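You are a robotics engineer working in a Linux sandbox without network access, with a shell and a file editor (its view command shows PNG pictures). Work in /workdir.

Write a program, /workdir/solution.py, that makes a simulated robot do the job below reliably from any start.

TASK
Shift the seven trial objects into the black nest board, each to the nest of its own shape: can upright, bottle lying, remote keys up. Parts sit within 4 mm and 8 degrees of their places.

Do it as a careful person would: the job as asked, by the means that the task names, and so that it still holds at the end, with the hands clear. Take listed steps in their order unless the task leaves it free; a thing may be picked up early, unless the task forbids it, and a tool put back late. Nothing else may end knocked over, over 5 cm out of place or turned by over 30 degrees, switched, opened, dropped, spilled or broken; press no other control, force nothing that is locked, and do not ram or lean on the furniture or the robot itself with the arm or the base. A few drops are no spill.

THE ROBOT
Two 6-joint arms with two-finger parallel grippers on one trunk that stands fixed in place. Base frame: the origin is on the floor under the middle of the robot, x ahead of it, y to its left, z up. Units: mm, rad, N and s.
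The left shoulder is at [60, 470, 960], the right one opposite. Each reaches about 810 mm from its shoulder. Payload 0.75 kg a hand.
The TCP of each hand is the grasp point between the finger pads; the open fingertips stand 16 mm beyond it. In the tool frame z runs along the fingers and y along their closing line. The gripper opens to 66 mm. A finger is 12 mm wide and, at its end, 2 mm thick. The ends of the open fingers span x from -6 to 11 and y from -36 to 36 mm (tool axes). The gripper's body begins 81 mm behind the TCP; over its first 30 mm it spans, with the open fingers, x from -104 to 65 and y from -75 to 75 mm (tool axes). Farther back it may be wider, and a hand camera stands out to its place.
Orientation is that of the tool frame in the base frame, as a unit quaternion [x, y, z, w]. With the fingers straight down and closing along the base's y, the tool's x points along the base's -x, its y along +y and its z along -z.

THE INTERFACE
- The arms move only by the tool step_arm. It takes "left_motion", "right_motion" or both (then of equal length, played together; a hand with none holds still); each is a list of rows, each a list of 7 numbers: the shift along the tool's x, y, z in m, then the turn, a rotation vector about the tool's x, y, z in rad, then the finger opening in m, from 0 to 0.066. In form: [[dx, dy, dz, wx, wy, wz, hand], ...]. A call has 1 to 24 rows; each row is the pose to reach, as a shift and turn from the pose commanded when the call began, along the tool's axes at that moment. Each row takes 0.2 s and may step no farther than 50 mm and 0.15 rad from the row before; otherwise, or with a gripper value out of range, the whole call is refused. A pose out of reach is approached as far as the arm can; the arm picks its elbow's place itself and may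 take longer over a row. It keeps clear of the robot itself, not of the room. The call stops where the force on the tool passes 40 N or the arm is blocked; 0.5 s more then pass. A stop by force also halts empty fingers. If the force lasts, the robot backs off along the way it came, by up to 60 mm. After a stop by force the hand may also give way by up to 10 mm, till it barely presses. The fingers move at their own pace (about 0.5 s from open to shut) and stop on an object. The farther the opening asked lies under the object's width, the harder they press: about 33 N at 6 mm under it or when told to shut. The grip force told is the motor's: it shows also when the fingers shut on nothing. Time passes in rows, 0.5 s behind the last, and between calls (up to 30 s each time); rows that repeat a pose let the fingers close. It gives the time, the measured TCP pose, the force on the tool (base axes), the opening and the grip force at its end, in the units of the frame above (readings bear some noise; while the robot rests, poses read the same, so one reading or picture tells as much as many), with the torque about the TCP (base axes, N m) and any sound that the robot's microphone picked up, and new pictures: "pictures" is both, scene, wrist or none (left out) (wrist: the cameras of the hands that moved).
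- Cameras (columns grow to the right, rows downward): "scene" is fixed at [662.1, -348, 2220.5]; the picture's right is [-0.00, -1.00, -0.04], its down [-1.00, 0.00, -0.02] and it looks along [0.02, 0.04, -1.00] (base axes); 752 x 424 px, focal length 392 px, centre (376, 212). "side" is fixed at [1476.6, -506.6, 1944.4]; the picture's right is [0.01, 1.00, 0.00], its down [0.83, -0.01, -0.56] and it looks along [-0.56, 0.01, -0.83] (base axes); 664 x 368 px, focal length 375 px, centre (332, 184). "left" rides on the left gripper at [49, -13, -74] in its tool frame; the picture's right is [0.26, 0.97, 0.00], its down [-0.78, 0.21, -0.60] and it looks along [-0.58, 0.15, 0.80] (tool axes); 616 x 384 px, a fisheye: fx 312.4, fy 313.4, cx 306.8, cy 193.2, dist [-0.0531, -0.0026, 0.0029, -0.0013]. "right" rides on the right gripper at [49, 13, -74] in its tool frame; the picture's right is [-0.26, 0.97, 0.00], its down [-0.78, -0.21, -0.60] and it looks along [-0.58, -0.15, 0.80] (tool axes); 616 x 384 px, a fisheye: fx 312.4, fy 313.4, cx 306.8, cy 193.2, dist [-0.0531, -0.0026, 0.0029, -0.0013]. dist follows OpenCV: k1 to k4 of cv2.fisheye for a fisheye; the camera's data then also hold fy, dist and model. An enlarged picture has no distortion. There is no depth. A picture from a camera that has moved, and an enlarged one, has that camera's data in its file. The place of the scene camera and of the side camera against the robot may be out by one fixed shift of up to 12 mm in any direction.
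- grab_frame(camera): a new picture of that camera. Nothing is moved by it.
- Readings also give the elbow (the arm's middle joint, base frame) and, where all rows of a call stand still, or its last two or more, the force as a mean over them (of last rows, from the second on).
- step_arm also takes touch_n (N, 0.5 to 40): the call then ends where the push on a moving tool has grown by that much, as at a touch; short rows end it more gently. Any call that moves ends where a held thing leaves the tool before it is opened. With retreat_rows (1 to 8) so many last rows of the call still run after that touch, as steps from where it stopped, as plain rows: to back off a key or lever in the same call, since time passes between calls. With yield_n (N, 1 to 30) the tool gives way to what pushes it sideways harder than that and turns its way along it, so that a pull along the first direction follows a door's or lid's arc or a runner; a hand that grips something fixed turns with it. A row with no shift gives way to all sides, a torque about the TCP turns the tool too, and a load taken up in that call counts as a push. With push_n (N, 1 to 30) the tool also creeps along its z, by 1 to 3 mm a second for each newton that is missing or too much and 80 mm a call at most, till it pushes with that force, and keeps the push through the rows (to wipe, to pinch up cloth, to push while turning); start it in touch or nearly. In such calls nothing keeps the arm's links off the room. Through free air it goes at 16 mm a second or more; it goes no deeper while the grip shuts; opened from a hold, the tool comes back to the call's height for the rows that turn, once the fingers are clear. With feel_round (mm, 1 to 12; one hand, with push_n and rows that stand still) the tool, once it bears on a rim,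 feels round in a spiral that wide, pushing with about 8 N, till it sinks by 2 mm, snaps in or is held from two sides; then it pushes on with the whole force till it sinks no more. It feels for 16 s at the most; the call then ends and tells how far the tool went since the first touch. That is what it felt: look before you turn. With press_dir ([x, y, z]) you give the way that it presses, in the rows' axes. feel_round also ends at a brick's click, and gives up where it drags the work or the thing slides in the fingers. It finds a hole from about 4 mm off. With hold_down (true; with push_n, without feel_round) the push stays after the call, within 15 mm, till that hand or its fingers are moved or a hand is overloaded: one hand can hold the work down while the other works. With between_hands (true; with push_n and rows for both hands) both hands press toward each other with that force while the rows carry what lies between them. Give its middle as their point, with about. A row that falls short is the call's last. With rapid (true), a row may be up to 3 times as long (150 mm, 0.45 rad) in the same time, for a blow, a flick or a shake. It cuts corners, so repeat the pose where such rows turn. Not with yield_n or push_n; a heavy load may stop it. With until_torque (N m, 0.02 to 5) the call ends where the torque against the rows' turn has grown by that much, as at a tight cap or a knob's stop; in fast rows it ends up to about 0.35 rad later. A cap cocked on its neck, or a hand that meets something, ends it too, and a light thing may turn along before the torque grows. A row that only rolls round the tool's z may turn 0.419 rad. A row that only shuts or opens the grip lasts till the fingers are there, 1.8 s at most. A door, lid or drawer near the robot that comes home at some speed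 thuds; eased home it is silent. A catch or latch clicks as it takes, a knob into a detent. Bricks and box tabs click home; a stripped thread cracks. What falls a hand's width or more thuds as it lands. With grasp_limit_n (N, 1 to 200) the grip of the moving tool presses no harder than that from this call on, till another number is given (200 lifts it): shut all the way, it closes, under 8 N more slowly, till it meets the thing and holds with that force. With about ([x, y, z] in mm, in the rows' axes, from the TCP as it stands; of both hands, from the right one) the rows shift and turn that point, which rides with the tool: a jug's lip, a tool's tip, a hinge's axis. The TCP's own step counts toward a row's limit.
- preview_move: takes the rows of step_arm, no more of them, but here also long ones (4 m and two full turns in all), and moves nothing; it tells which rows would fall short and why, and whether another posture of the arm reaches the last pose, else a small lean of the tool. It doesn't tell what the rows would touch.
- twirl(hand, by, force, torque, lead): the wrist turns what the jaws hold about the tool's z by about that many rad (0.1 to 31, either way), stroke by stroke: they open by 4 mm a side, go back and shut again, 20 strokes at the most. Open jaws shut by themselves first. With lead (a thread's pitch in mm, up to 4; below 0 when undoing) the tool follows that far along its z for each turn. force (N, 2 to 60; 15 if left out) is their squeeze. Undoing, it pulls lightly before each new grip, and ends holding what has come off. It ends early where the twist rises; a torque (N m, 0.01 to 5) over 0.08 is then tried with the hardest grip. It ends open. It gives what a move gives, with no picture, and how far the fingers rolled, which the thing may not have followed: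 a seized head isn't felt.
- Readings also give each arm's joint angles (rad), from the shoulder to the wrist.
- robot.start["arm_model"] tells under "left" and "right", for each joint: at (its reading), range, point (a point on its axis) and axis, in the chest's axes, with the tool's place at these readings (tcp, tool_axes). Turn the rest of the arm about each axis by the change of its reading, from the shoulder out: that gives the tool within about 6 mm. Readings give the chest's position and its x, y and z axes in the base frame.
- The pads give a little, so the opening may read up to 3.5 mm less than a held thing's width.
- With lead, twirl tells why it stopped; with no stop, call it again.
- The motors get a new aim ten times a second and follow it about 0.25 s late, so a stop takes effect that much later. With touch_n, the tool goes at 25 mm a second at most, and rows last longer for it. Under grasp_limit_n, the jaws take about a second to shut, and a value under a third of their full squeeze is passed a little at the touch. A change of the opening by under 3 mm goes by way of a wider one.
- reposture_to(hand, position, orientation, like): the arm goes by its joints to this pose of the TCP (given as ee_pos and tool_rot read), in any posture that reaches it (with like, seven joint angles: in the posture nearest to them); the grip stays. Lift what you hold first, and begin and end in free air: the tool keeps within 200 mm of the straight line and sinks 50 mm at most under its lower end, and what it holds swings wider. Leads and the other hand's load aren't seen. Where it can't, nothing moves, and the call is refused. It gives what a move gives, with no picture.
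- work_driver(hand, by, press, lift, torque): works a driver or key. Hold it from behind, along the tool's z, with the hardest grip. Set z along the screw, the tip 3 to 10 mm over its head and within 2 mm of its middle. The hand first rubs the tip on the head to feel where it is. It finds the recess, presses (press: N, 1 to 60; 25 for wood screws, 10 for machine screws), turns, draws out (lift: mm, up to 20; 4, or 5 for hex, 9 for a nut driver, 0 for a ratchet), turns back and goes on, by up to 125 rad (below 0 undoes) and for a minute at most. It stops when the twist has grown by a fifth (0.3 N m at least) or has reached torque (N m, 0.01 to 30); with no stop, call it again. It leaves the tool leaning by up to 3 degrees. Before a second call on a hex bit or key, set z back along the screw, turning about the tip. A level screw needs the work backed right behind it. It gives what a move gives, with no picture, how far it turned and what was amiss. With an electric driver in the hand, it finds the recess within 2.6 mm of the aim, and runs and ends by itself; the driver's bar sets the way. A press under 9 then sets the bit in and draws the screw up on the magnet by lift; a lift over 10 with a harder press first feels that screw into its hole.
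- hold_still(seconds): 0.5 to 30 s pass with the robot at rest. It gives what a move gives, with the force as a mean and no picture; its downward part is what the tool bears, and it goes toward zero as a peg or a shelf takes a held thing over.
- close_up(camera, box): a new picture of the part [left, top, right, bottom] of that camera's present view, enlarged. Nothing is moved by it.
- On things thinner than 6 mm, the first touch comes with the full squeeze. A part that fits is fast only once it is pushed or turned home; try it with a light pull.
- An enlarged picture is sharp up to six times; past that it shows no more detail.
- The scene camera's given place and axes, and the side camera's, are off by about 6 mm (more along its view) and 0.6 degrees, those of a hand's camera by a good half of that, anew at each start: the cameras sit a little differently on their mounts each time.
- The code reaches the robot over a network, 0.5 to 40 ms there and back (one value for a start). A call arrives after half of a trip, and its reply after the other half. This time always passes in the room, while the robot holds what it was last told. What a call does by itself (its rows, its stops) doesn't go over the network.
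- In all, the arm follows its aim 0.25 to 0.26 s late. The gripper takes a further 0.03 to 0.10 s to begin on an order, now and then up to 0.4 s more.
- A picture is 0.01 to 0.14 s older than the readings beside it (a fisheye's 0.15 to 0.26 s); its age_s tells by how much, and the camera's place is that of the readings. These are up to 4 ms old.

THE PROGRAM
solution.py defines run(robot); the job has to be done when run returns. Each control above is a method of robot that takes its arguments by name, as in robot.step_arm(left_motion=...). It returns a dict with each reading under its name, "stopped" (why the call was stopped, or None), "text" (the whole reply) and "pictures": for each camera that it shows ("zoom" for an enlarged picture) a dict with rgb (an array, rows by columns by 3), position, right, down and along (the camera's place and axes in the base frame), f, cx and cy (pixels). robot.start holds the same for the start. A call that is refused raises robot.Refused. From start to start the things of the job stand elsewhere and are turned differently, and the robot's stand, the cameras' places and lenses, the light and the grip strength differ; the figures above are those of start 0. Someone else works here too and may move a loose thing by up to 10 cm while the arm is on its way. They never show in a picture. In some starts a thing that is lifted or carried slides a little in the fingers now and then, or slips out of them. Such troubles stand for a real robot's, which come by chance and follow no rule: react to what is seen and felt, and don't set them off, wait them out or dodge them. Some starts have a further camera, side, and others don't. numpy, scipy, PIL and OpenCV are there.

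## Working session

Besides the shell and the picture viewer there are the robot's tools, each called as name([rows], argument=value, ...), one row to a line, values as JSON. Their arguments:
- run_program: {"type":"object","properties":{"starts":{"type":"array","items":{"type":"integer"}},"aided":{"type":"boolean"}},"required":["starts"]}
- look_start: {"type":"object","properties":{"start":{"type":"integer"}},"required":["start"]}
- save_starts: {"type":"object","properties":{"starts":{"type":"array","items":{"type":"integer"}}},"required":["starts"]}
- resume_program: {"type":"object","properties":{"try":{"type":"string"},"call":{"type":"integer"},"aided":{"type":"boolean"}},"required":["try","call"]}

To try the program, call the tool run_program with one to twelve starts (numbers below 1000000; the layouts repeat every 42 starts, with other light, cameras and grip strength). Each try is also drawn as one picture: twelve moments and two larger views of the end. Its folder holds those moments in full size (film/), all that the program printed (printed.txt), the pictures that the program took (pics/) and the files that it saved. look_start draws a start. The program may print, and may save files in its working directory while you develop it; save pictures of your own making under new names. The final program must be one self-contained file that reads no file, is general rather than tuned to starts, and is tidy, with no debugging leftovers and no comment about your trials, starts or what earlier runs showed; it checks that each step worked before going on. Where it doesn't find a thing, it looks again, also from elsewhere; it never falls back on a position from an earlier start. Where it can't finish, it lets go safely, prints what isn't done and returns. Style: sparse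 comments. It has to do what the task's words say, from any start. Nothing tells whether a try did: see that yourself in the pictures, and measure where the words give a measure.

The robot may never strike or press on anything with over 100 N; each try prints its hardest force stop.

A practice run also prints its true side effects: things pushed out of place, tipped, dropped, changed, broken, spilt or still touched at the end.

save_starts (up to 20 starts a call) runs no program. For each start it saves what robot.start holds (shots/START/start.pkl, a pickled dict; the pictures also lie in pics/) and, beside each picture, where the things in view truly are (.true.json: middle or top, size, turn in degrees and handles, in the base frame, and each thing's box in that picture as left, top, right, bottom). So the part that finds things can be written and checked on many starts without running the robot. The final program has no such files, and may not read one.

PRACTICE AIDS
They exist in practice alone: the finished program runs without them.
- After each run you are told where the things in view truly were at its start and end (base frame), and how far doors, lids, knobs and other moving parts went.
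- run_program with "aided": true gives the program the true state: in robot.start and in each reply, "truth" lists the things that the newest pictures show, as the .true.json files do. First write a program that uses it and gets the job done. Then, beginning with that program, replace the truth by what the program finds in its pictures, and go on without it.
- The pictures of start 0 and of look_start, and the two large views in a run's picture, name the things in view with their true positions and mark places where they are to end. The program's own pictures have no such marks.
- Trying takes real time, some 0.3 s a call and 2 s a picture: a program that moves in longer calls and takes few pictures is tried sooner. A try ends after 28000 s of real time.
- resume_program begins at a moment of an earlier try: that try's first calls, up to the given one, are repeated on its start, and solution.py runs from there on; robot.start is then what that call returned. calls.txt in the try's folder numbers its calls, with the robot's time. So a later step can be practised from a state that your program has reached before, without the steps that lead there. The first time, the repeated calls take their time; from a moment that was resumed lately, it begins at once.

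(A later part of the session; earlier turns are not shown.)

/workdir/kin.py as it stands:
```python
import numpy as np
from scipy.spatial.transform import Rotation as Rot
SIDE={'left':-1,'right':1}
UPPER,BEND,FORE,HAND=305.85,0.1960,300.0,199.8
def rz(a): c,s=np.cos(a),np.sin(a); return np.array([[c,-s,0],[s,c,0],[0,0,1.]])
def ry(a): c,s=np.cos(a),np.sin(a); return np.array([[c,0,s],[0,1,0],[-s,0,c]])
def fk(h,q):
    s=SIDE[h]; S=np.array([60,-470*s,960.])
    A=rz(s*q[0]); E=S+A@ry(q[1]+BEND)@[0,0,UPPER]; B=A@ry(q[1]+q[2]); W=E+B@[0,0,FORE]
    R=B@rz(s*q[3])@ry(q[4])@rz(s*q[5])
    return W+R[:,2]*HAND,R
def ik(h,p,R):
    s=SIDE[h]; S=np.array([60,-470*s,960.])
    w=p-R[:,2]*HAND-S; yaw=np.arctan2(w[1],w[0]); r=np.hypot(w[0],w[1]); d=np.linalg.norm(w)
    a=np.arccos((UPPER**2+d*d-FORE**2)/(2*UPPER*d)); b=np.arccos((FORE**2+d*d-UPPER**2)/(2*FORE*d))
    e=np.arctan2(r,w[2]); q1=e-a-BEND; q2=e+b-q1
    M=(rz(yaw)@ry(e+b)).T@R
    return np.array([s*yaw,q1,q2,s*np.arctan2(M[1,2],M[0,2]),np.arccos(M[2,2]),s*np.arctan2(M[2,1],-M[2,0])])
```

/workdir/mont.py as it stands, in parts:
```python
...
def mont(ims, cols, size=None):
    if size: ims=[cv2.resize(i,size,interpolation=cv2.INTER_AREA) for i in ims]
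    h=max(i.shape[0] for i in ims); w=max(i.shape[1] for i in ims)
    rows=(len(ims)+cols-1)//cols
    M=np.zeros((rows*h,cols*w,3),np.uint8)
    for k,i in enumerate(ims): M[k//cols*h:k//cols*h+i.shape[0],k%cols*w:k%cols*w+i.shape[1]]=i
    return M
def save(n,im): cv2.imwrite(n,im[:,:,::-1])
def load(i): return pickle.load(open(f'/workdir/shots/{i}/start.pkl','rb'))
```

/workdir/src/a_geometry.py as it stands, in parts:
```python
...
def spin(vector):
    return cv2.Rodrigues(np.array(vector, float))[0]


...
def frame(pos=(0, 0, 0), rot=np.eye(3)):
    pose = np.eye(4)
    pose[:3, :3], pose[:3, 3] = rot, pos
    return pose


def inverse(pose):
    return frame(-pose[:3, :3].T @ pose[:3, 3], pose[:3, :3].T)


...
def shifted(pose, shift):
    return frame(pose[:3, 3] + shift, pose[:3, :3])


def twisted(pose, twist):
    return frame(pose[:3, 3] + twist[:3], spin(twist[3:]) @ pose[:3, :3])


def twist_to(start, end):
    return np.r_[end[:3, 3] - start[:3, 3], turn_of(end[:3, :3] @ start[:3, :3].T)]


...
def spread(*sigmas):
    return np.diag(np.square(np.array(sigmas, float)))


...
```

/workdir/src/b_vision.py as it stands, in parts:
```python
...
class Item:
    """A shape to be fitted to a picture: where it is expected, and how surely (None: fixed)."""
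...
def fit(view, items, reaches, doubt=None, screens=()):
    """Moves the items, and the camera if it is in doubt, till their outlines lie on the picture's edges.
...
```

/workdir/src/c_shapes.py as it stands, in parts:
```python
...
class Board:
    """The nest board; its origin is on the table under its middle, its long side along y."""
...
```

```bash
cd /workdir && cat mont.py dev.py ba_board.py ba2.py ba_obj.py ba_obj2.py ba_finger.py; ls runs runs/007_start1 | head -60
```

```text
import pickle, numpy as np, cv2, sys
def mont(ims, cols, size=None):
    if size: ims=[cv2.resize(i,size,interpolation=cv2.INTER_AREA) for i in ims]
    h=max(i.shape[0] for i in ims); w=max(i.shape[1] for i in ims)
    rows=(len(ims)+cols-1)//cols
    M=np.zeros((rows*h,cols*w,3),np.uint8)
    for k,i in enumerate(ims): M[k//cols*h:k//cols*h+i.shape[0],k%cols*w:k%cols*w+i.shape[1]]=i
    return M
def save(n,im): cv2.imwrite(n,im[:,:,::-1])
def load(i): return pickle.load(open(f'/workdir/shots/{i}/start.pkl','rb'))
import sys, glob, pickle, numpy as np, cv2
sys.path.insert(0,'/workdir/src'); np.set_printoptions(precision=2,suppress=True,linewidth=170)
from mont import *
def overlay(view,samples,k=1,gamma=0.75):
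    im=(255*np.clip(view.rgb,0,1)**gamma).astype(np.uint8)
    if k!=1: im=cv2.resize(im,None,fx=k,fy=k,interpolation=cv2.INTER_CUBIC)
    if len(samples):
        off,ok=view.edges(samples,4)
        for p,o,f in zip(view.project(samples[:,:3]),off,ok):
            c=(0,255,0) if f and abs(o)<2 else (255,0,255)
            cv2.circle(im,tuple(((p+.5)*k*16-8).astype(int)),16,c,-1,cv2.LINE_AA,4)
    return im
from dev import *
from b_vision import *
TABLE=750.
P0=dict(H=16,floor=4,lip=13,L=154,W=90,gap=1.5,rim=2.5,xr=-45,yo=118,yh=60,yt=4,yc=-52,yk=-116,xt=-45,side=40.8,xb=50,yb=75,xm=50,ym=-75,sx=83,sy=147,sz=17,
        bw=18,bs=28,bn=10.5,bl=57.5,mw=18,mt=14,mc=6,mf=6,ml=50,hexr=20,oa=27,ob=14,cube=17,canr=25)
class Board:
    solid=None
    def __init__(s,p):
        s.p=p; g=lambda k:p[k]
        t=p['side']; h=t*0.75**.5
        R=rot_z(-np.pi/2)[:2,:2].T
        s.nests=[(ring(16,p['oa'],p['ob'])+[p['xr'],p['yo']],ORANGE),(ring(6,p['hexr'])+[p['xr'],p['yh']],PURPLE),
          (np.array([[h/2,0],[-h/2,t/2],[-h/2,-t/2]])+[p['xt'],p['yt']],GREEN),(ring(4,p['cube']*2**.5,phase=np.pi/4)+[p['xr'],p['yc']],YELLOW),(ring(32,p['canr'])+[p['xr'],p['yk']],RED),
          (mirrored([[p['bl'],p['bn']],[p['bs'],p['bw']],[-p['bl'],p['bw']]])@R+[p['xb'],p['yb']],CYAN),
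          (mirrored([[p['ml'],p['mw']-p['mf']],[p['ml']-p['mc'],p['mw']],[-p['ml'],p['mt']]])@R+[p['xm'],p['ym']],BRIGHT)]
        a=ring(16,5); s.out=np.vstack([a+[sx*(p['W']-5),sy*(p['L']-5)] for sx in(1,-1) for sy in (1,-1)])
    def parts(s):
        p=s.p; out=[]
        for o,c in s.nests: out.append(([at_height(grown(o,p['gap']),p['floor']),at_height(grown(o,p['gap']),p['lip']),at_height(grown(o,p['rim']),p['H'])],c))
        out.append(([at_height(s.out,0,p['H'])],DARK))
        for a in (1,-1):
            for b in (1,-1): out.append(([at_height(ring(12,3.3)+[a*p['sx'],b*p['sy']],p['sz'])],BRIGHT))
        return out
    def samples(s,view,pose):
        S=[]
        for k,(loops,c) in enumerate(s.parts()):
            loops=[place(pose,l) for l in loops]
            for i,l in enumerate(loops):
                a=view.outline(l,c); keep=np.ones(len(a),bool)
                for j,m in enumerate(loops):
                    if j!=i and len(a): keep&=view.within(m,a[:,:3])
                S.append(a[keep])
                if i==2 and len(a):
                    a=a[~view.within(loops[1],a[:,:3],-3.5)].copy(); a[:,5]=DARK; S.append(a)
        return np.vstack(S)
def finger(w,sgn): return Solid([[x,sgn*(w/2+y),z] for x,y,z in [(-3,0,16),(9,0,16),(-3,2,16),(9,2,16),(-25,4,-45),(30,4,-45),(-25,27,-45),(30,27,-45),(-28,4,-65),(32,4,-65),(-28,27,-65),(32,27,-65)]])
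def tool(r,h): return frame(r[h+'_ee_pos'],Rotation.from_quat(r[h+'_tool_rot']).as_matrix())
def coarse(view,B,pose):
    pts=[(place(pose,at_height(o.mean(0)+(o-o.mean(0))*k,8)),c) for o,c in B.nests[:6] for k in (.3,.7)]
    best=(-1,)
    g=np.arange(-9,9.1,0.75)*DEG; p0=view.pose
    for a in g:
        for b in g:
            view.pose=frame(p0[:3,3],p0[:3,:3]@spin([a,b,0])); sc=0
            for P,c in pts:
                u=view.project(P); k=view.shows(u); u=u[k].astype(int); sc+=view.layers[u[:,1],u[:,0],c].sum()/len(P)
            if sc>best[0]: best=(sc,view.pose)
    view.pose=best[1]; return best[0]
if __name__=='__main__':
    B=Board(P0); D=[]
    for f in sorted(glob.glob('runs/007_*/log.pkl')):
        L=pickle.load(open(f,'rb')); T={t['name']:np.array(t['centre']) for t in L[0][2]['truth']}
        pose=frame(T['peg board']*[1,1,0]+[-167,-30,TABLE])
        for t,c,r in L:
            if t not in('wrist','scene','side'): continue
            v=View(r['pictures']['zoom']); read=v.pose; scr=[]
            if t=='wrist':
                rel=inverse(read)@tool(last,c['h']) if 0 else None
                from kin import fk
                p,R=fk(c['h'],c['q']); rel=inverse(read)@frame(p,R)
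            sc=coarse(v,B,pose) if t=='wrist' else coarse(v,B,pose)
            it=Item(B,pose)
            for re in ([40,30,20],[12,8],[5,4,4]):
                if t=='wrist': scr=[(finger(c['w']*1000,s),v.pose@rel,3) for s in (1,-1)]
                fit(v,[it],re,spread(15,15,15,.1,.1,.1) if t=='wrist' else spread(15,15,15,.02,.02,.02),scr)
            print(f[9:17],t,c and c['h'],round(sc,1),it.seen,round(it.match,2),twist_to(read,v.pose)*[1,1,1,1/DEG,1/DEG,1/DEG])
            D.append(dict(f=f,t=t,c=c,v=v,read=read,pose=pose,scr=scr,match=it.match,seen=it.seen,rel=rel if t=='wrist' else None)); v._layers=None
    pickle.dump(D,open('ba_views.pkl','wb'))
from ba_board import *
from scipy.optimize import least_squares
from scipy.sparse import lil_matrix
D=[d for d in pickle.load(open('ba_views.pkl','rb')) if d['match']>0.72 and d['seen']>230]
print(len(D))
P=dict(P0); keys=[k for k in P if k not in('L','cube')]
for rnd in range(3):
    B=Board(P); obs=[]
    for d in D:
        v=d['v']; O=[]
        for k,(loops,c) in enumerate(B.parts()):
            loops=[place(d['pose'],l) for l in loops]
            for i,l in enumerate(loops):
                a=v.outline(l,c,7); 
                if not len(a): continue
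                keep=np.ones(len(a),bool)
                for j,m in enumerate(loops):
                    if j!=i: keep&=v.within(m,a[:,:3],0.7)
                if i==2:
                    k2=~v.within(loops[1],a[:,:3],-3.5); a[k2,5]=DARK; keep|=k2
                a=a[keep]; a=a[v.shows(v.project(a[:,:3]))]
                for s,p,m in d['scr']: a=a[~s.hides(p,v.eye,a[:,:3],m)]
                if len(a):
                    o,f=v.edges(a,(6,4,3)[rnd]); u=(v.project(a[:,:3])+o[:,None]*a[:,3:5])[f]
                    if len(u): O.append((k,i,u))
        obs.append(O)
    base=[d['v'].pose for d in D]
    def res(x):
        p=dict(P); p.update(zip(keys,x)); parts=Board(p).parts(); out=[]
        for n,(d,O) in enumerate(zip(D,obs)):
            v=d['v']; v.pose=twisted(base[n],x[len(keys)+6*n:][:6]*[1,1,1,.005,.005,.005])
            for k,i,u in O:
                q=v.project(place(d['pose'],parts[k][0][i])); h=q[cv2.convexHull(q.astype(np.float32),returnPoints=False)[:,0]]
                out.append(beyond(h,u))
        return np.concatenate(out)
    x=np.r_[[P[k] for k in keys],np.zeros(6*len(D))].astype(float)
    cnt=np.cumsum([0]+[sum(len(u) for k,i,u in O) for O in obs])
    for it in range(3):
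        r=res(x); J=np.zeros((len(r),len(x)))
        for j in range(len(keys)):
            y=x.copy(); y[j]+=.02; J[:,j]=(res(y)-r)/.02
        for j in range(6):
            y=x.copy(); y[len(keys)+j::6]+=.02; g=(res(y)-r)/.02
            for n in range(len(D)): J[cnt[n]:cnt[n+1],len(keys)+6*n+j]=g[cnt[n]:cnt[n+1]]
        w=1/(1+(r/0.8)**2)**2; H=J.T@(J*w[:,None])+np.eye(len(x))*.05; x-=np.linalg.solve(H,J.T@(w*r))
    r=res(x); P.update(zip(keys,x)); print(np.median(abs(r)),(abs(r)<1).mean())
print({k:round(float(v),2) for k,v in P.items()})
pickle.dump(P,open('board_params.pkl','wb'))
B=Board(P); E=[d for d in D if d['t']=='wrist']
save('v/a.png',mont([overlay(d['v'],visible(d['v'],Item(B,d['pose']),d['scr'])) for d in (E[1],E[12],E[25])],3))
from dev import *
from c_shapes import *
from ba_board import finger, tool
import inspect
NM={'mini can':'can','mini bottle':'bottle','mini remote':'remote','wooden cube':'cube'}
def true_pose(t):
    n=NM.get(t['name'],t['name']); a=t['yaw']*DEG; c=np.array(t['centre'],float); c[2]=TABLE+SHAPES[n].height/2 if n!='remote' else 759.5
    if n=='bottle': a+=np.pi
    if n in('oval block','six-sided prism','three-sided prism'): a+=np.pi/2
    if n=='three-sided prism': c-=rot_z(a)@[5.9,0,0]
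    return n,frame(c,rot_z(a))
if __name__=='__main__':
    B=Board(); D=pickle.load(open('ba_views.pkl','rb')); V=[]; ims=[]
    for d in D:
        if d['t']!='wrist' or d['match']<0.72 or d['seen']<130: continue
        L=pickle.load(open(d['f'],'rb')); T=dict(true_pose(t) for t in L[0][2]['truth'] if NM.get(t['name'],t['name']) in SHAPES)
        v=d['v']; b=Item(B,d['pose']); fit(v,[b],[6,4],spread(15,15,15,.1,.1,.1),d['scr'])
        its=[Item(SHAPES[n],p,spread(8,8,.1,.001,.001,.1)) for n,p in T.items()]
        for it in its: fit(v,[it],[30,20,12,8,5,4],None,d['scr']+[(m.shape.solid,m.pose,2) for m in its if m is not it])
        fit(v,[b]+its,[5,4,4],spread(15,15,15,.1,.1,.1),d['scr'])
        V.append((d,its))
        if d['c']['h']=='left':
            print(d['f'][9:17],' | '.join('%s %d %.2f %s'%(it.shape.name[:4],it.seen,it.match,(twist_to(it.prior,it.pose)*[1,1,1,1,1,1/DEG])[[0,1,5]].round(1)) for it in its if it.seen>30))
    pickle.dump([(d['v'],d['scr'],[(i.shape.name,i.pose,i.seen,i.match) for i in its]) for d,its in V],open('ba_objs.pkl','wb'))
from ba_obj import *
B=Board(); D=pickle.load(open('ba_views.pkl','rb')); V=[]
for d in D:
    if d['t']!='wrist' or d['match']<0.72 or d['seen']<130: continue
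    L=pickle.load(open(d['f'],'rb')); T=dict(true_pose(t) for t in L[0][2]['truth'] if NM.get(t['name'],t['name']) in SHAPES)
    v=d['v']; sh=np.array([3.5,-10.2,0]); v.pose=shifted(v.pose,sh); scr=[(s,shifted(p,sh),m) for s,p,m in d['scr']]
    b=Item(B,shifted(d['pose'],sh))
    its=[Item(SHAPES[n],p,spread(.6,.6,.1,.001,.001,.02)) for n,p in T.items()]
    fit(v,[b]+its[3:],[6,4,4],spread(15,15,15,.1,.1,.1),scr)
    V.append((v,scr,{i.shape.name:i.pose for i in its}))
pickle.dump(V,open('ba_objs.pkl','wb'))
from dev import *
from c_shapes import *
from kin import fk
# nominal mounts
M={}
for h in ('left','right'):
    T=[]
    for i in range(20):
        s=load(i); a=s['arm_model'][h]; t=frame(np.array(a['tcp'])+s['chest position'],np.array(a['tool_axes']).T)
        m=inverse(t)@camera_pose(s['pictures'][h]); T.append(np.r_[m[:3,3],turn_of(m[:3,:3])])
    T=np.array(T); print(h,T.mean(0).round(4).tolist(),T.std(0).round(4).tolist()); M[h]=frame(T.mean(0)[:3],spin(T.mean(0)[3:]))
print([ (h,load(i)['pictures'][h]['f']) for i in (0,1,2) for h in M])
P=dict(x0=-4,x1=4.5,t=1.5,y0=0,X0=-16,X1=17,yi=2,yo=17)
def corners(p,w,sg): return np.array([[x,sg*(w/2+y),z] for xs,ys,z in (((p['x0'],p['x1']),(p['y0'],p['y0']+p['t']),16),((p['X0'],p['X1']),(p['yi'],p['yo']),-24)) for x in xs for y in ys])
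G=[]
for f in sorted(glob.glob('runs/007_*/log.pkl')):
    L=pickle.load(open(f,'rb'))
    for h in M:
        g=[]
        for t,c,r in L:
            if t=='move': w=r[h+'_width']
            if t=='finger' and c['h']==h: g.append((View(r['pictures']['zoom'],M[h]),w))
        G.append([h,g,np.zeros(6),f[9:17]])
keys=list(P)
for reach in (50,40,30,20,12,8,5,4,3):
    obs=[]
    for h,g,tw,_ in G:
        O=[]
        for v,w in g:
            v.pose=twisted(M[h],tw)
            for sg in (1,-1):
                s=v.outline(corners(P,w,sg),DARK,4); s=s[s[:,2]>-14]; s=s[v.shows(v.project(s[:,:3]))]; o,f=v.edges(s,reach); O.append((v,w,sg,(v.project(s[:,:3])+o[:,None]*s[:,3:5])[f]))
        obs.append(O)
    def res(x):
        p=dict(zip(keys,x)); out=[]
        for n,O in enumerate(obs):
            for v,w,sg,u in O:
                v.pose=twisted(M[G[n][0]],x[len(keys)+6*n:][:6]); q=v.project(corners(p,w,sg)); out.append(beyond(q[cv2.convexHull(q.astype(np.float32),returnPoints=False)[:,0]],u))
        out=np.concatenate(out); return out
    x=np.r_[list(P.values()),np.concatenate([g[2] for g in G])].astype(float)
    sig=np.r_[np.full(len(keys),100.),np.tile([2,2,2,.004,.004,.004],len(G))]
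    for it in range(2):
        r=res(x); J=np.stack([(res(x+np.eye(len(x))[j]*sig[j]*1e-4)-r)/(sig[j]*1e-4) for j in range(len(x))],1)
        w=1/(1+(r/max(1,reach/3))**2)**2/max(1,reach/4)**2/4; x-=np.linalg.solve(J.T@(J*w[:,None])+np.diag(sig**-2),J.T@(w*r)+x/sig**2)
    P=dict(zip(keys,x))
    for n,g in enumerate(G): g[2]=x[len(keys)+6*n:][:6]
    print(reach,np.median(abs(res(x))).round(2),{k:round(float(v),1) for k,v in P.items()})
ims=[]
for h,g,tw,n in G:
    print(n,h,tw*[1,1,1,1/DEG,1/DEG,1/DEG])
    for v,w in g:
        v.pose=twisted(M[h],tw); ims.append(overlay(v,np.vstack([v.outline(corners(P,w,sg),DARK) for sg in (1,-1)]),1,.5)[150:550])
save('v/a.png',mont([ims[0],ims[1],ims[2]],3)); pickle.dump({(n,h):twisted(M[h],tw) for h,g,tw,n in G},open('mounts.pkl','wb'))
runs:
002_start1
005_start0
006_start0
007_start1
007_start18
007_start30
007_start37
007_start38
007_start4
007_start7
007_start9

runs/007_start1:
calls.txt
film
film.png
log.pkl
pics
printed.txt
solution.py
```

View /workdir/start0/pics/000_scene.png

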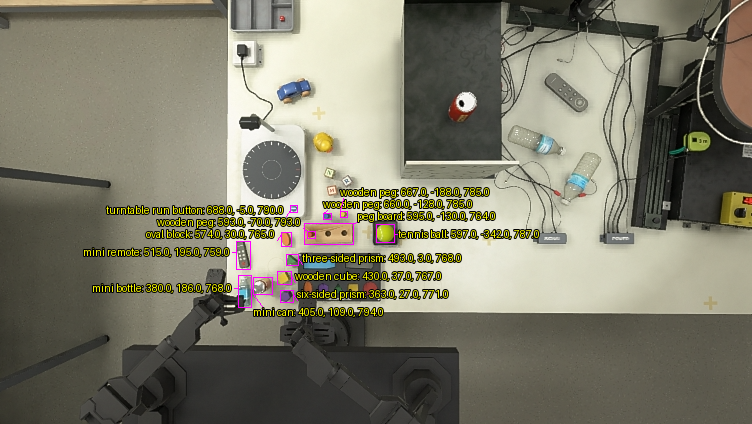

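```bash
cd /workdir && cat > t1.py <<'E'
from dev import *
ims=[];w=[]
for f in ['runs/007_start1','runs/007_start4','runs/007_start7','runs/007_start18']:
    L=pickle.load(open(f+'/log.pkl','rb'))
    print(f,[(t) for t,c,r in L].count('wrist'))
    for t,c,r in L:
        if t=='scene': ims.append(r['pictures']['zoom']['rgb'])
        if t=='wrist' and f.endswith('t1'): w.append(r['pictures']['zoom']['rgb'])
        if t=='wrist' and f.endswith('t7'): w.append(r['pictures']['zoom']['rgb'])
print(len(w))
save('v/a.png',mont(ims,2)); save('v/b.png',mont(w[::max(1,len(w)//8)][:8],4,(400,400)))
print(L[0][2].keys()); print(L[1][2]['text'])
E
python3 t1.py; cat runs/007_start1/calls.txt | head -20
```

```text
runs/007_start1 8
runs/007_start4 34
runs/007_start7 34
runs/007_start18 8
42
dict_keys(['stopped', 'text', 'time', 'left_ee_pos', 'left_tool_rot', 'left_ft_force', 'left_wrist_torque', 'left_width', 'left_grasp_force', 'left_joint angles', 'left_elbow', 'right_ee_pos', 'right_tool_rot', 'right_ft_force', 'right_wrist_torque', 'right_width', 'right_grasp_force', 'right_joint angles', 'right_elbow', 'chest position', 'chest axes', 'truth', 'pictures', 'arm_model'])
time: 3.6
left_ee_pos: [329.0, 131.0, 993.8]
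left_tool_rot: [0.001, 1.0, 0.004, -0.003]
left_ft_force: [0.1, -0.4, 0.0]
left_wrist_torque: [-0.1, 0.01, 0.04]
left_width: 65.9
left_grasp_force: 0.1
left_joint angles: [0.901, 0.271, 0.0, 1.433, 0.0, 1.449, 0.899]
left_elbow: [141.8, 361.7, 1230.1]
right_ee_pos: [248.4, -558.5, 999.6]
right_tool_rot: [0.174, 0.985, 0.008, 0.005]
right_ft_force: [7.7, -2.7, 3.1]
right_wrist_torque: [0.08, 0.38, -0.03]
right_width: 66.0
right_grasp_force: 0.0
right_joint angles: [-0.457, -0.489, 0.0, 2.238, 0.019, 1.388, -0.112]
right_elbow: [-20.7, -428.5, 1250.7]
right joints allow a turn about the tool's z of: [3.142, -2.793]
chest position: [0.0, 0.0, 960.0]
chest axes: [[1.0, 0.0, 0.0], [0.0, 1.0, 0.0], [0.0, 0.0, 1.0]]
1 4.6 s step_arm
2 5.4 s step_arm
3 8.5 s step_arm
4 8.5 s close_up
5 8.6 s close_up
6 13.2 s step_arm
7 14.7 s step_arm
8 16.1 s step_arm
9 16.1 s close_up
10 17.7 s step_arm
11 17.7 s close_up
12 19.7 s step_arm
13 19.7 s close_up
14 24.3 s step_arm
15 26.2 s step_arm
16 26.3 s close_up
17 30.2 s step_arm
18 31.8 s step_arm
19 33.3 s step_arm
20 33.4 s close_up
```

View /workdir/v/a.png

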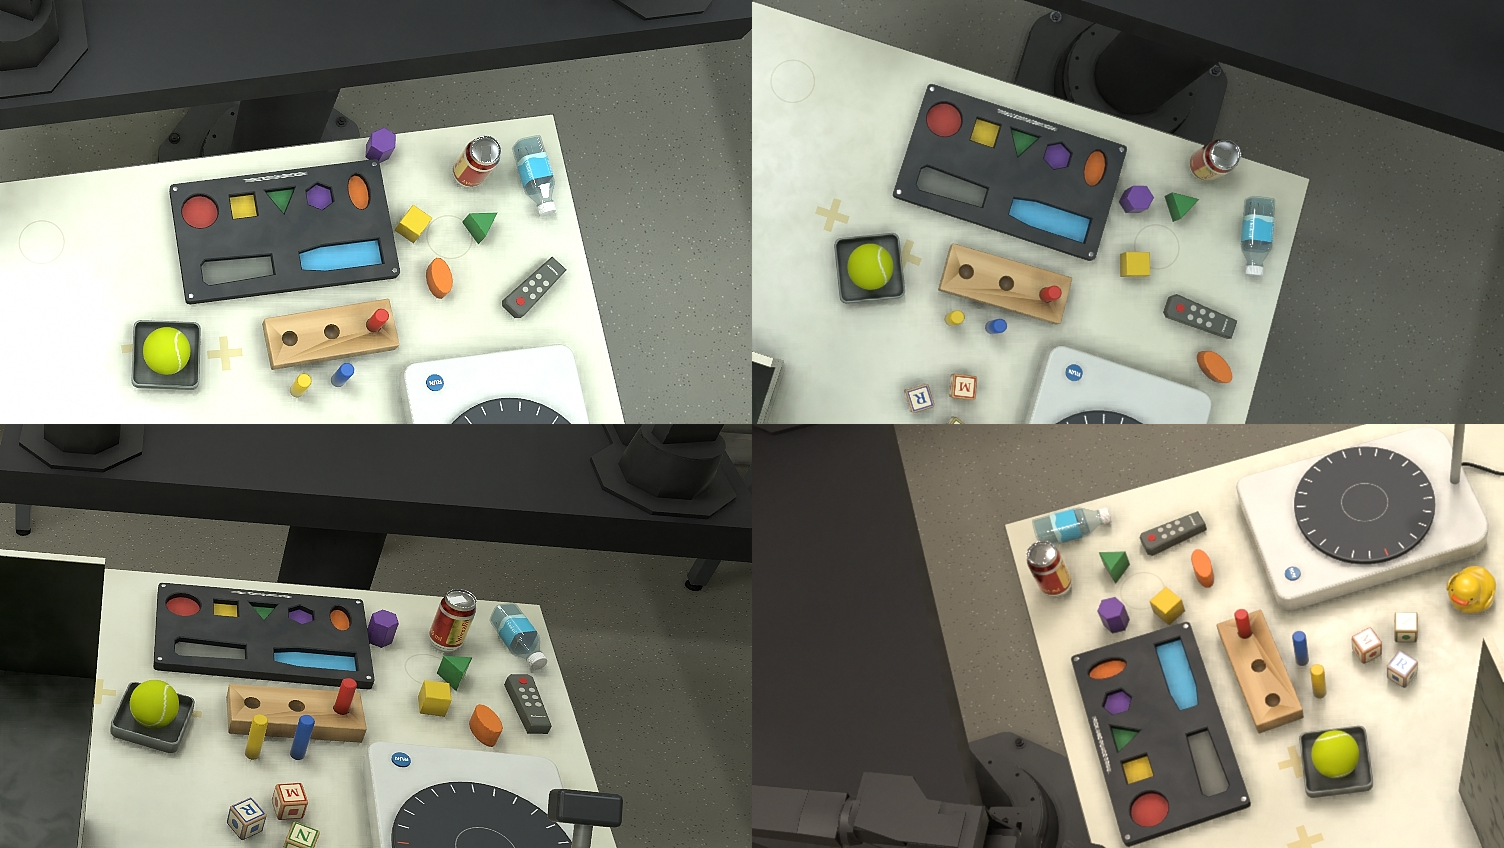

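View /workdir/v/b.png

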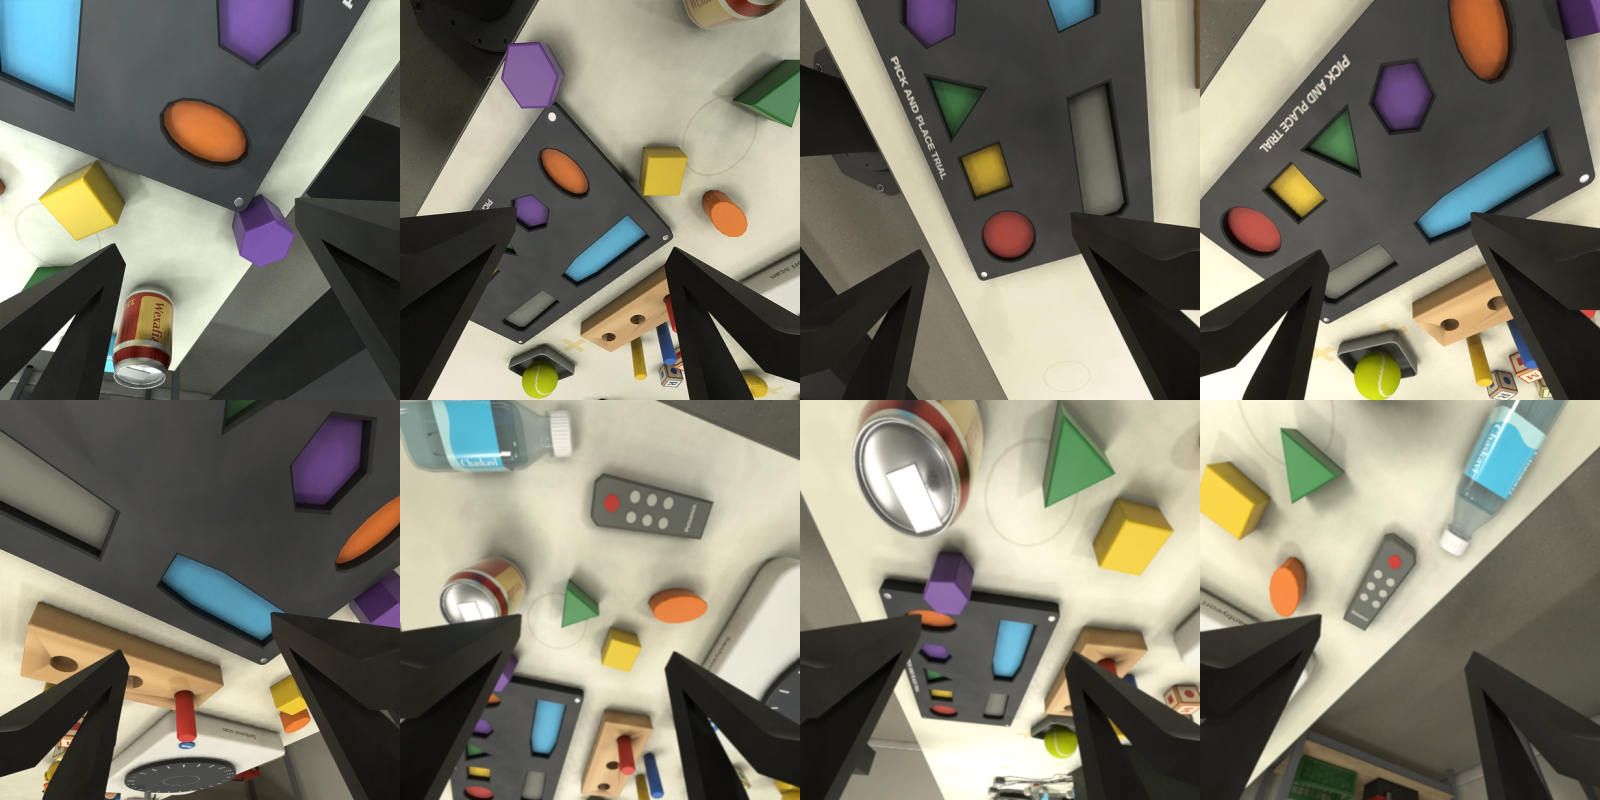

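```bash
cd /workdir && cat > arm_err.py <<'E'
from dev import *
from c_shapes import *
from kin import fk, ik
D=pickle.load(open('ba_views.pkl','rb')); M=pickle.load(open('mounts.pkl','rb'))
B=Board(); OUT={}
for f in sorted(set(d['f'] for d in D)):
    L=pickle.load(open(f,'rb')); mv=[]; 
    for t,c,r in L:
        if t=='move': last=(c,r)
        if t=='wrist': mv.append(last)
    W=[d for d in D if d['f']==f and d['t']=='wrist']
    for d,(c,r) in zip(W,mv):
        if d['match']<0.7 or d['seen']<130: continue
        h=d['c']['h']; v=d['v']; b=Item(B,d['pose']); cov=fit(v,[b],[6,4,3],spread(15,15,15,.1,.1,.1),d['scr'])
        cam=shifted(v.pose,[3.5,-10.2,0]); T=cam@inverse(M[(f[9:17],h)]); q=d['c']['q']
        dq=ik(h,T[:3,3],T[:3,:3])-q
        OUT.setdefault((f[9:17],h),[]).append(dict(q=q,cam=cam,cov=cov,T=T,cmd=c['cmd'],q0=c['q0'],r=r,M=M[(f[9:17],h)]))
        print(f[9:17],h[0],'q',q.round(2),'dq',(dq*1000).round().astype(int),'lag',((q-c['cmd'])*1000).round().astype(int),'dir',np.sign(q-c['q0']).astype(int),'%.2f'%np.sqrt(cov[0,0]+cov[1,1]+cov[2,2]))
pickle.dump(OUT,open('arm_obs.pkl','wb'))
E
python3 arm_err.py
```

```text
start1/l r q [ 1.01  0.89  0.75 -0.24  1.65 -1.  ] dq [-15  -5   9  39   2 -23] lag [  3 -13   4   4   1  -1] dir [-1  1 -1 -1  1  1] 0.67
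start1/l r q [ 0.78  0.67  1.26  0.29  1.17 -1.46] dq [-15  -2   1  37  10 -24] lag [ 5 28 -8 -5  3  5] dir [-1 -1  1  1 -1 -1] 0.47
start1/l r q [0.87 0.71 1.07 0.13 1.28 2.14] dq [-18  -5   9  38   7 -28] lag [ -6  -9   0   9   0 -10] dir [ 1  1 -1 -1  1  1] 0.59
start1/l l q [ 1.05  0.44  1.41 -0.31  1.42 -1.14] dq [ 18 -16  27  -7 -44  25] lag [  5  -9  -9 -10   7   4] dir [ 0  1  1  1 -1  1] 3.40
start1/l l q [ 0.98  0.56  1.17 -0.    1.37 -0.06] dq [ 17 -18  30 -12 -51  21] lag [  3  -9  14 -14  -1  -1] dir [-1  1 -1  1 -1  1] 1.50
start1/l l q [ 0.86  0.36  1.59 -0.21  1.31 -0.94] dq [-18  37 -64  24  18 -69] lag [ 3 -9  6 -8 -4  7] dir [-1  1 -1  1  1 -1] 5.50
start18/ r q [ 0.7   0.37  1.69 -0.41  1.26  2.1 ] dq [ 10  26 -41 -64  60   4] lag [ -3 -11  -4   6   0  -4] dir [ 0  1  1 -1 -1  1] 0.71
start18/ r q [ 0.55  0.34  1.63 -0.05  0.91  0.21] dq [ 19  34 -45 -72  65  22] lag [ 1 28  3  3  6  0] dir [-1 -1 -1  1 -1 -1] 1.40
start18/ r q [ 0.65  0.34  1.83 -0.2   0.63  0.47] dq [ 13  27 -41 -58  63   2] lag [ -5 -12  -5  14   5 -14] dir [ 1  1  1 -1 -1  1] 0.65
start18/ r q [ 0.56  0.35  1.59 -0.1   1.11  0.85] dq [ 18  31 -41 -72  60  19] lag [  0  -6   0   8   1 -10] dir [-1  1 -1  1  1  1] 0.68
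start18/ l q [ 0.94  0.81  0.79  0.14  1.5  -1.16] dq [ -6 -17  23  24 -13 -73] lag [  2  41 -16  -7   9   5] dir [ 0 -1  1 -1 -1 -1] 1.83
start38/ r q [ 0.39  0.56  1.37  0.46  1.28 -1.79] dq [-11   1  -9  27  21 -19] lag [ -5 -12  -7   7  10  -2] dir [ 1  1  1  1 -1 -1] 0.44
start38/ r q [ 0.86  0.83  0.97 -0.35  1.47 -1.17] dq [-12  -4   5  31   6 -20] lag [ -5 -17  14  10  -9  -3] dir [ 1  1 -1 -1  1  1] 0.38
start38/ r q [ 0.55  0.7   1.06  0.33  1.39 -1.61] dq [-10   3  -6  22  16 -19] lag [  0  31 -11   1   7   2] dir [-1 -1  1  1 -1 -1] 0.53
start38/ r q [0.51 0.51 1.4  0.31 1.08 2.01] dq [-13   3  -7  28  19 -27] lag [ -2  28  -8  16   7 -12] dir [-1 -1  1 -1 -1  1] 0.87
start38/ l q [ 0.63  0.55  1.24  0.25  1.25 -1.24] dq [-13 -28  42  53 -46  10] lag [  4 -10  -3 -14   0   5] dir [-1  1  1  1 -1 -1] 1.39
start38/ l q [ 0.34  0.3   1.63  0.36  1.16 -1.46] dq [-18 -28  36  51 -39  11] lag [ 4 25 -8 -5  3  2] dir [-1 -1  1  1 -1 -1] 3.17
start38/ l q [ 0.84  0.9   0.54 -0.08  1.67  1.1 ] dq [-12 -43  79  45 -63  18] lag [-2 -5  5 -6 -1 -7] dir [ 1  1 -1 -1  1  1] 2.13
start4/l r q [0.62 0.5  1.53 0.36 1.02 1.78] dq [ -4 -14  23  23 -35  92] lag [  2 -10 -11   6   8  -2] dir [ 0  1  1  1 -1 -1] 1.24
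start4/l r q [ 0.22  0.42  1.68  0.02  1.05 -1.28] dq [ -5 -21  31  24 -41  93] lag [ 2 28 -4 13 -3  0] dir [-1 -1  1 -1  1 -1] 0.47
start4/l r q [ 0.4   0.24  1.73 -0.09  1.25 -0.92] dq [ -1 -21  26  22 -38  98] lag [ -9  25  -2  10  -6 -17] dir [ 1 -1  1 -1  1  1] 0.82
start4/l r q [ 0.78  0.69  1.09 -0.14  1.7   2.77] dq [  0 -24  37  21 -43  99] lag [  2   0 -11   0   5   3] dir [ 1  1 -1  1  1  1] 0.56
start4/l r q [0.54 0.4  1.46 0.08 1.34 0.97] dq [ -2 -21  29  19 -41  95] lag [  1  29 -10   3   9  -1] dir [-1 -1  1  1 -1 -1] 0.86
start4/l r q [0.66 0.37 1.62 0.06 1.18 1.02] dq [  1 -19  28  19 -44 100] lag [-3 22 -8  6  7 -8] dir [ 1 -1  1 -1 -1  1] 0.89
start4/l r q [ 0.45  0.17  1.86 -0.    1.12 -0.62] dq [ -2 -18  23  22 -34  96] lag [ 3 19 -6 10  1  0] dir [-1 -1  1 -1 -1 -1] 0.61
start4/l r q [ 0.45  0.18  1.87  0.    1.1  -0.62] dq [ -3 -19  23  21 -35  95] lag [ -6 -11   5  15   4 -11] dir [ 1  0  0  0 -1  1] 0.57
start4/l r q [0.35 0.32 1.84 0.19 1.06 1.06] dq [ -6 -17  23  21 -37  89] lag [  1 -11   9  11   5 -12] dir [-1  1 -1  1 -1  1] 0.48
start4/l r q [ 0.34  0.19  1.78 -0.02  1.26 -0.24] dq [ -4 -19  25  23 -36  94] lag [-3 24  5 11 -1 -7] dir [-1 -1 -1 -1  1 -1] 1.13
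start4/l r q [ 0.62  0.48  1.42 -0.16  1.07  0.75] dq [ -2 -24  38  19 -48  96] lag [ -4 -11   5  10   7  -4] dir [ 1  1 -1 -1 -1  1] 1.41
start4/l r q [ 0.43  0.39  1.63  0.    1.2  -0.01] dq [ -2 -20  25  20 -40  97] lag [-1 25  0  9 -8 -4] dir [-1 -1  1  1  1 -1] 0.45
start4/l r q [ 0.43  0.4   1.63  0.    1.18 -0.01] dq [ -3 -19  27  21 -39  95] lag [-5 26 -7 11  8 -6] dir [ 1  0  0 -1 -1  1] 0.42
start4/l r q [ 0.85  0.4   1.61 -0.4   1.04  1.45] dq [  5 -16  25  13 -33 109] lag [ -5 -15  12   4  -4  -7] dir [ 1  0 -1 -1 -1  1] 0.56
start4/l r q [ 0.47  0.35  1.75 -0.07  1.08 -0.95] dq [ -3 -17  24  22 -37  96] lag [ 3 21 -3  6 -3  1] dir [-1 -1  1  1  1 -1] 0.42
start4/l l q [ 0.94  0.77  0.82 -0.07  1.71 -0.43] dq [  12   66 -118  -59  107  -15] lag [ -6  39 -13   1  -2  -6] dir [ 1 -1  1 -1  1  1] 5.59
start4/l l q [ 0.94  0.75  0.87 -0.07  1.68 -0.42] dq [ 12  55 -92 -60  95  -7] lag [ 1 34 -4 -5  1  0] dir [ 0 -1  1  0 -1  1] 5.81
start4/l l q [ 0.81  0.42  1.39  0.27  1.16 -1.01] dq [ 10  25 -32 -57  56   2] lag [  2  30 -14  -4  10   6] dir [-1 -1  1  1 -1 -1] 2.91
start4/l l q [ 0.89  0.84  0.78  0.03  1.51 -1.  ] dq [   8   76 -147  -58  132  -10] lag [ -2  43 -19  -3  10   6] dir [ 1 -1  1  1 -1 -1] 3.27
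start4/l l q [ 0.89  0.84  0.8   0.03  1.49 -1.  ] dq [   9   71 -132  -59  124  -10] lag [  0  45 -30  -1  18   1] dir [ 0  0  1  0 -1  0] 3.38
start4/l l q [ 0.81  0.94  0.57  0.19  1.39 -0.68] dq [ 11  46 -84 -60  88   5] lag [ 3 -5 -3 -7  9 -1] dir [-1  1 -1  1 -1  1] 2.14
start4/l l q [ 0.71  0.92  0.61  0.21  1.54 -1.2 ] dq [ 13  53 -99 -60  92  10] lag [  2   5 -21   0  13   7] dir [-1  1 -1  1 -1 -1] 1.70
start4/l l q [ 0.6   0.77  0.77  0.25  1.47 -1.08] dq [ 14  43 -76 -57  75   4] lag [ -1  44 -27   1  17  -6] dir [-1 -1  1  1 -1  1] 3.36
start4/l l q [ 0.6   0.74  0.84  0.25  1.42 -1.09] dq [ 12  36 -64 -56  70   3] lag [ 3 32 -3  1  3  1] dir [-1 -1  1  0 -1  0] 3.32
start7/l r q [0.69 0.75 1.02 0.14 1.69 0.39] dq [ -5  13 -28  -2  38 -16] lag [ -3 -18   0  14  -1   0] dir [ 1  1  1 -1 -1 -1] 0.83
start7/l r q [0.71 0.82 0.74 0.09 1.73 0.57] dq [ -6  15 -31   2  40 -18] lag [-5 -4 -8  9  7 -5] dir [ 1  1 -1 -1  1  1] 1.04
start7/l r q [0.52 0.2  1.82 0.15 1.04 2.12] dq [ -6   9 -18   1  34 -19] lag [ -1  21   0  14   2 -16] dir [-1 -1  1  1 -1  1] 0.97
start7/l r q [ 0.59  0.3   1.71 -0.02  0.86  0.09] dq [ -6  15 -27   4  36 -19] lag [-1 20  5  9 -1 -5] dir [-1 -1  1  1 -1 -1] 0.57
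start7/l r q [ 0.83  0.61  1.31 -0.06  1.23 -1.38] dq [ -6   8 -16   5  33 -19] lag [ -4 -16  11   6 -11   4] dir [ 1  1 -1 -1  1 -1] 0.52
start7/l r q [ 0.77  0.55  1.34 -0.06  1.24  1.17] dq [ -8  10 -17   3  31 -21] lag [  3  28  -2   8   2 -11] dir [-1 -1  1  1  1  1] 0.53
start7/l r q [ 0.81  0.83  0.77 -0.01  1.54 -0.98] dq [ -7  24 -46   9  50 -21] lag [-4 -7 -4  0  4  8] dir [ 1  1 -1  1  1 -1] 1.08
start7/l r q [ 0.81  0.84  0.78 -0.    1.52 -0.98] dq [ -8  22 -43   7  47 -20] lag [ -3  30 -14   5  12  -2] dir [ 1  0 -1 -1  1  1] 0.98
start7/l r q [ 0.54  0.47  1.39  0.15  1.28 -1.57] dq [ -5  14 -26   3  37 -16] lag [-3 28  4  8 -6 -4] dir [-1 -1  1  1 -1 -1] 0.76
start7/l r q [ 0.55  0.52  1.35 -0.16  1.34  2.02] dq [ -7  15 -25   3  39 -21] lag [ -4 -12   7  11  -6  -9] dir [ 1  1 -1 -1  1  1] 0.86
start7/l r q [ 0.64  0.46  1.63  0.12  0.71 -0.28] dq [ -8  13 -20   7  37 -22] lag [ -4  28  -9  16   9 -12] dir [ 1 -1  1  1 -1 -1] 0.49
start7/l r q [ 0.49  0.4   1.49 -0.03  1.2   0.5 ] dq [ -6  13 -22   1  31 -17] lag [ -1  30  11  18  -2 -13] dir [-1 -1 -1 -1  1  1] 1.07
start7/l r q [ 0.49  0.41  1.49 -0.03  1.18  0.51] dq [ -5  13 -22   2  34 -18] lag [-5  9  0 15  4 -6] dir [ 1  0 -1 -1  1  1] 1.04
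start7/l r q [ 0.61  0.71  1.15 -0.08  1.31  1.96] dq [ -7  15 -27   2  41 -20] lag [ -5 -13  10  18  -6 -10] dir [ 1  1 -1 -1  1  1] 0.52
start7/l r q [ 0.6   0.4   1.55  0.04  1.16 -0.96] dq [ -6  10 -17   3  31 -16] lag [ 1 31 -7  8  5 -4] dir [-1 -1  1  1 -1 -1] 0.58
start7/l l q [ 0.66  0.78  0.78  0.    1.6  -0.88] dq [ 17   5 -11 -42   8 -13] lag [  3  48 -29  -7  18   0] dir [-1 -1  1  1 -1  1] 4.17
start7/l l q [ 0.8   0.57  1.26  0.01  1.3  -0.77] dq [ 15   4  -6 -42   0 -14] lag [-1 33 -7 -8  5  7] dir [ 1 -1  1 -1 -1 -1] 1.64
start7/l l q [ 0.79  0.57  1.27  0.02  1.27 -0.77] dq [ 18  11 -13 -43   8 -13] lag [  0  32 -10 -10   5   7] dir [-1 -1  1  0 -1 -1] 1.71
start7/l l q [ 0.68  0.63  1.19  0.35  1.12 -1.09] dq [ 15  -1   2 -43  -4 -18] lag [  3  -8   4 -13   8   5] dir [-1  1 -1  1 -1 -1] 1.30
start7/l l q [ 0.52  0.51  1.35  0.09  1.27 -1.5 ] dq [ 16   5 -17 -42  18  -8] lag [ 3 16 -5 -3  3  2] dir [-1  1  1  1 -1 -1] 3.40
start7/l l q [ 0.94  0.74  0.85 -0.1   1.2   0.26] dq [ 21   4   3 -57  -8  -8] lag [-3 -2 -3 -8 16  3] dir [ 1  1 -1 -1 -1 -1] 1.26
```

```bash
cd /workdir && cat > arm_err2.py <<'E'
from dev import *
from c_shapes import *
from kin import *
from scipy.optimize import least_squares
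O=pickle.load(open('arm_obs.pkl','rb'))
def grav(q):
    a=np.sin(q[1]+BEND); b=np.sin(q[1]+q[2]); return np.array([0,a+0.8*b,b,0,0,0])
for key in [('start4/l','right'),('start7/l','right'),('start4/l','left'),('start7/l','left')]:
  for model in ('const','const+mount','const+mount+base','+flex','+back'):
    h=key[1]; obs=O[key]
    def pred(x,o):
        dq=x[:6].copy()
        if model in('+flex','+back'): dq+=grav(o['q'])*np.r_[0,x[18:20],0,0,0]
        if model=='+back': dq+=x[20:26]*np.sign(o['q']-o['q0'])
        p,R=fk(h,o['q']+dq); T=frame(p,R)
        if 'base' in model or model[0]=='+': T=shifted(frame([0,0,0],spin(x[15:18]))@T,x[12:15])
        return T@(twisted(o['M'],x[6:12]) if model!='const' else o['M'])
    sig=np.r_[[.05]*6,[1.5]*3,[.005]*3,[3]*3,[.0001]*3,[.02]*2,[.005]*6]
    def res(x):
        out=[x/sig]
        for o in obs:
            C=o['cov']*0.3+spread(.5,.5,.5,.002,.002,.002)
            out.append(np.linalg.solve(np.linalg.cholesky(C),twist_to(pred(x,o),o['cam'])))
        return np.concatenate(out)
    s=least_squares(res,np.zeros(26),x_scale=sig); x=s.x
    E=np.array([twist_to(pred(x,o)@inverse(o['M']),o['T']) for o in obs])*[1,1,1,1/DEG,1/DEG,1/DEG]
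    print(key,model,'cost %.1f'%s.cost,'rms',np.sqrt((E**2).mean(0)),'dq',(x[:6]*1e3).round(),'m',x[6:9].round(1),(x[9:12]*1e3).round(),'b',x[12:15].round(1),(x[18:]*1e3).round(1))
E
python3 arm_err2.py
```

```text
('start4/l', 'right') const cost 55.8 rms [0.83 0.64 0.6  0.1  0.14 0.08] dq [ -2. -18.  26.  21. -38.  96.] m [0. 0. 0.] [0. 0. 0.] b [0. 0. 0.] [0. 0. 0. 0. 0. 0. 0. 0.]
('start4/l', 'right') const+mount cost 51.0 rms [0.79 0.63 0.54 0.1  0.12 0.09] dq [ -2. -17.  26.  21. -39.  95.] m [ 0.1 -0.  -0.8] [-0. -2.  1.] b [0. 0. 0.] [0. 0. 0. 0. 0. 0. 0. 0.]
('start4/l', 'right') const+mount+base cost 21.9 rms [0.41 0.35 0.36 0.07 0.1  0.06] dq [ -5.  -3.   1.  21. -28.  92.] m [-0.3  0.3 -1.4] [-1. -2.  1.] b [-5.4 -1.4 -1.3] [0. 0. 0. 0. 0. 0. 0. 0.]
('start4/l', 'right') +flex cost 21.6 rms [0.38 0.35 0.36 0.07 0.11 0.06] dq [ -5.   1.  -4.  21. -29.  92.] m [-0.3  0.3 -1.4] [-0. -2.  1.] b [-5.6 -1.4 -1. ] [-1.9  5.2  0.   0.   0.   0.   0.   0. ]
('start4/l', 'right') +back cost 19.6 rms [0.35 0.32 0.35 0.07 0.1  0.06] dq [ -5.   2.  -5.  20. -28.  92.] m [-0.3  0.4 -1.4] [-1. -2.  1.] b [-5.8 -1.6 -1.3] [-2.5  5.1 -0.1  0.  -0.5 -0.3 -0.3 -0.7]
('start7/l', 'right') const cost 42.8 rms [0.67 0.64 0.47 0.1  0.16 0.06] dq [ -6.  12. -22.   3.  35. -19.] m [0. 0. 0.] [0. 0. 0.] b [0. 0. 0.] [0. 0. 0. 0. 0. 0. 0. 0.]
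('start7/l', 'right') const+mount cost 35.5 rms [0.6  0.5  0.54 0.08 0.14 0.06] dq [ -6.  13. -21.   3.  34. -18.] m [-0.4 -0.1 -0.7] [ 0. -1. -0.] b [0. 0. 0.] [0. 0. 0. 0. 0. 0. 0. 0.]
('start7/l', 'right') const+mount+base cost 24.5 rms [0.5  0.36 0.39 0.06 0.14 0.05] dq [ -1.   4.  -6.   3.  29. -13.] m [-0.3 -0.1  0.5] [ 0. -2. -0.] b [ 3.7 -0.6  0.9] [0. 0. 0. 0. 0. 0. 0. 0.]
('start7/l', 'right') +flex cost 23.5 rms [0.48 0.36 0.35 0.06 0.13 0.05] dq [ -1.  -0.   8.   3.  31. -13.] m [-0.3 -0.1  0.9] [ 0. -2. -0.] b [ 3.7 -0.6  0.7] [  2.4 -16.3   0.    0.    0.    0.    0.    0. ]
('start7/l', 'right') +back cost 21.3 rms [0.45 0.37 0.32 0.06 0.12 0.05] dq [ -1.  -1.  15.   3.  31. -13.] m [-0.3 -0.1  0.9] [ 0. -1. -0.] b [ 3.9 -0.7  0.5] [  2.9 -23.5   0.1  -0.1  -0.5   0.2   0.3  -0.7]
('start4/l', 'left') const cost 89.8 rms [2.19 1.55 2.03 0.49 0.42 0.29] dq [ 13.  29. -46. -58.  61.   3.] m [0. 0. 0.] [0. 0. 0.] b [0. 0. 0.] [0. 0. 0. 0. 0. 0. 0. 0.]
('start4/l', 'left') const+mount cost 51.3 rms [1.55 1.14 1.62 0.39 0.26 0.16] dq [ 10.  16. -12. -52.  39.  -4.] m [-2.5  2.5 -3.7] [ 0.  8. -1.] b [0. 0. 0.] [0. 0. 0. 0. 0. 0. 0. 0.]
('start4/l', 'left') const+mount+base cost 41.3 rms [1.17 0.91 1.33 0.34 0.24 0.14] dq [ 10.  10.  -2. -51.  41.  -5.] m [-0.8  0.1 -3.2] [-3.  5.  0.] b [ 3.7 -3.6  0.2] [0. 0. 0. 0. 0. 0. 0. 0.]
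('start4/l', 'left') +flex cost 40.7 rms [1.19 0.89 1.25 0.35 0.24 0.14] dq [ 10.  19.   5. -51.  42.  -4.] m [-0.8  0.  -3.1] [-4.  5.  0.] b [ 3.5 -3.3  0.6] [-4.2 -9.6  0.   0.   0.   0.   0.   0. ]
('start4/l', 'left') +back cost 35.4 rms [1.29 0.83 1.14 0.37 0.24 0.13] dq [  9.  23.   1. -48.  44.  -5.] m [-1.6  0.4 -2.2] [-5.  7.  0.] b [ 3.6 -2.9 -0.6] [-8.7 -5.8  0.3  1.  -0.1 -0.8 -2.2 -1.4]
('start7/l', 'left') const cost 45.2 rms [0.63 0.55 1.84 0.18 0.32 0.17] dq [ 16.   7.  -8. -42.   2. -16.] m [0. 0. 0.] [0. 0. 0.] b [0. 0. 0.] [0. 0. 0. 0. 0. 0. 0. 0.]
('start7/l', 'left') const+mount cost 29.2 rms [0.45 0.29 1.68 0.18 0.19 0.19] dq [ 15.  16. -17. -45.   9. -14.] m [ 0.1 -1.4 -2.1] [-4. -8.  1.] b [0. 0. 0.] [0. 0. 0. 0. 0. 0. 0. 0.]
('start7/l', 'left') const+mount+base cost 27.6 rms [0.44 0.31 1.62 0.17 0.17 0.18] dq [ 11.  18. -15. -46.   4. -18.] m [ 0.7 -0.8 -1.7] [-3. -8.  1.] b [-2.  -1.9  2.2] [0. 0. 0. 0. 0. 0. 0. 0.]
('start7/l', 'left') +flex cost 27.4 rms [0.44 0.31 1.61 0.17 0.17 0.18] dq [ 12.  10. -13. -46.   4. -18.] m [ 0.7 -0.8 -1.7] [-3. -8.  1.] b [-1.9 -1.9  1.8] [ 4.8 -1.1  0.   0.   0.   0.   0.   0. ]
('start7/l', 'left') +back cost 25.3 rms [0.36 0.2  1.54 0.19 0.16 0.17] dq [ 11.  10. -12. -47.   2. -19.] m [ 1.2 -0.9 -1.9] [-1. -7.  1.] b [-2.3 -2.7  2.1] [ 5.1 -1.8 -0.3 -0.9 -0.6  1.4 -0.  -0.1]
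```

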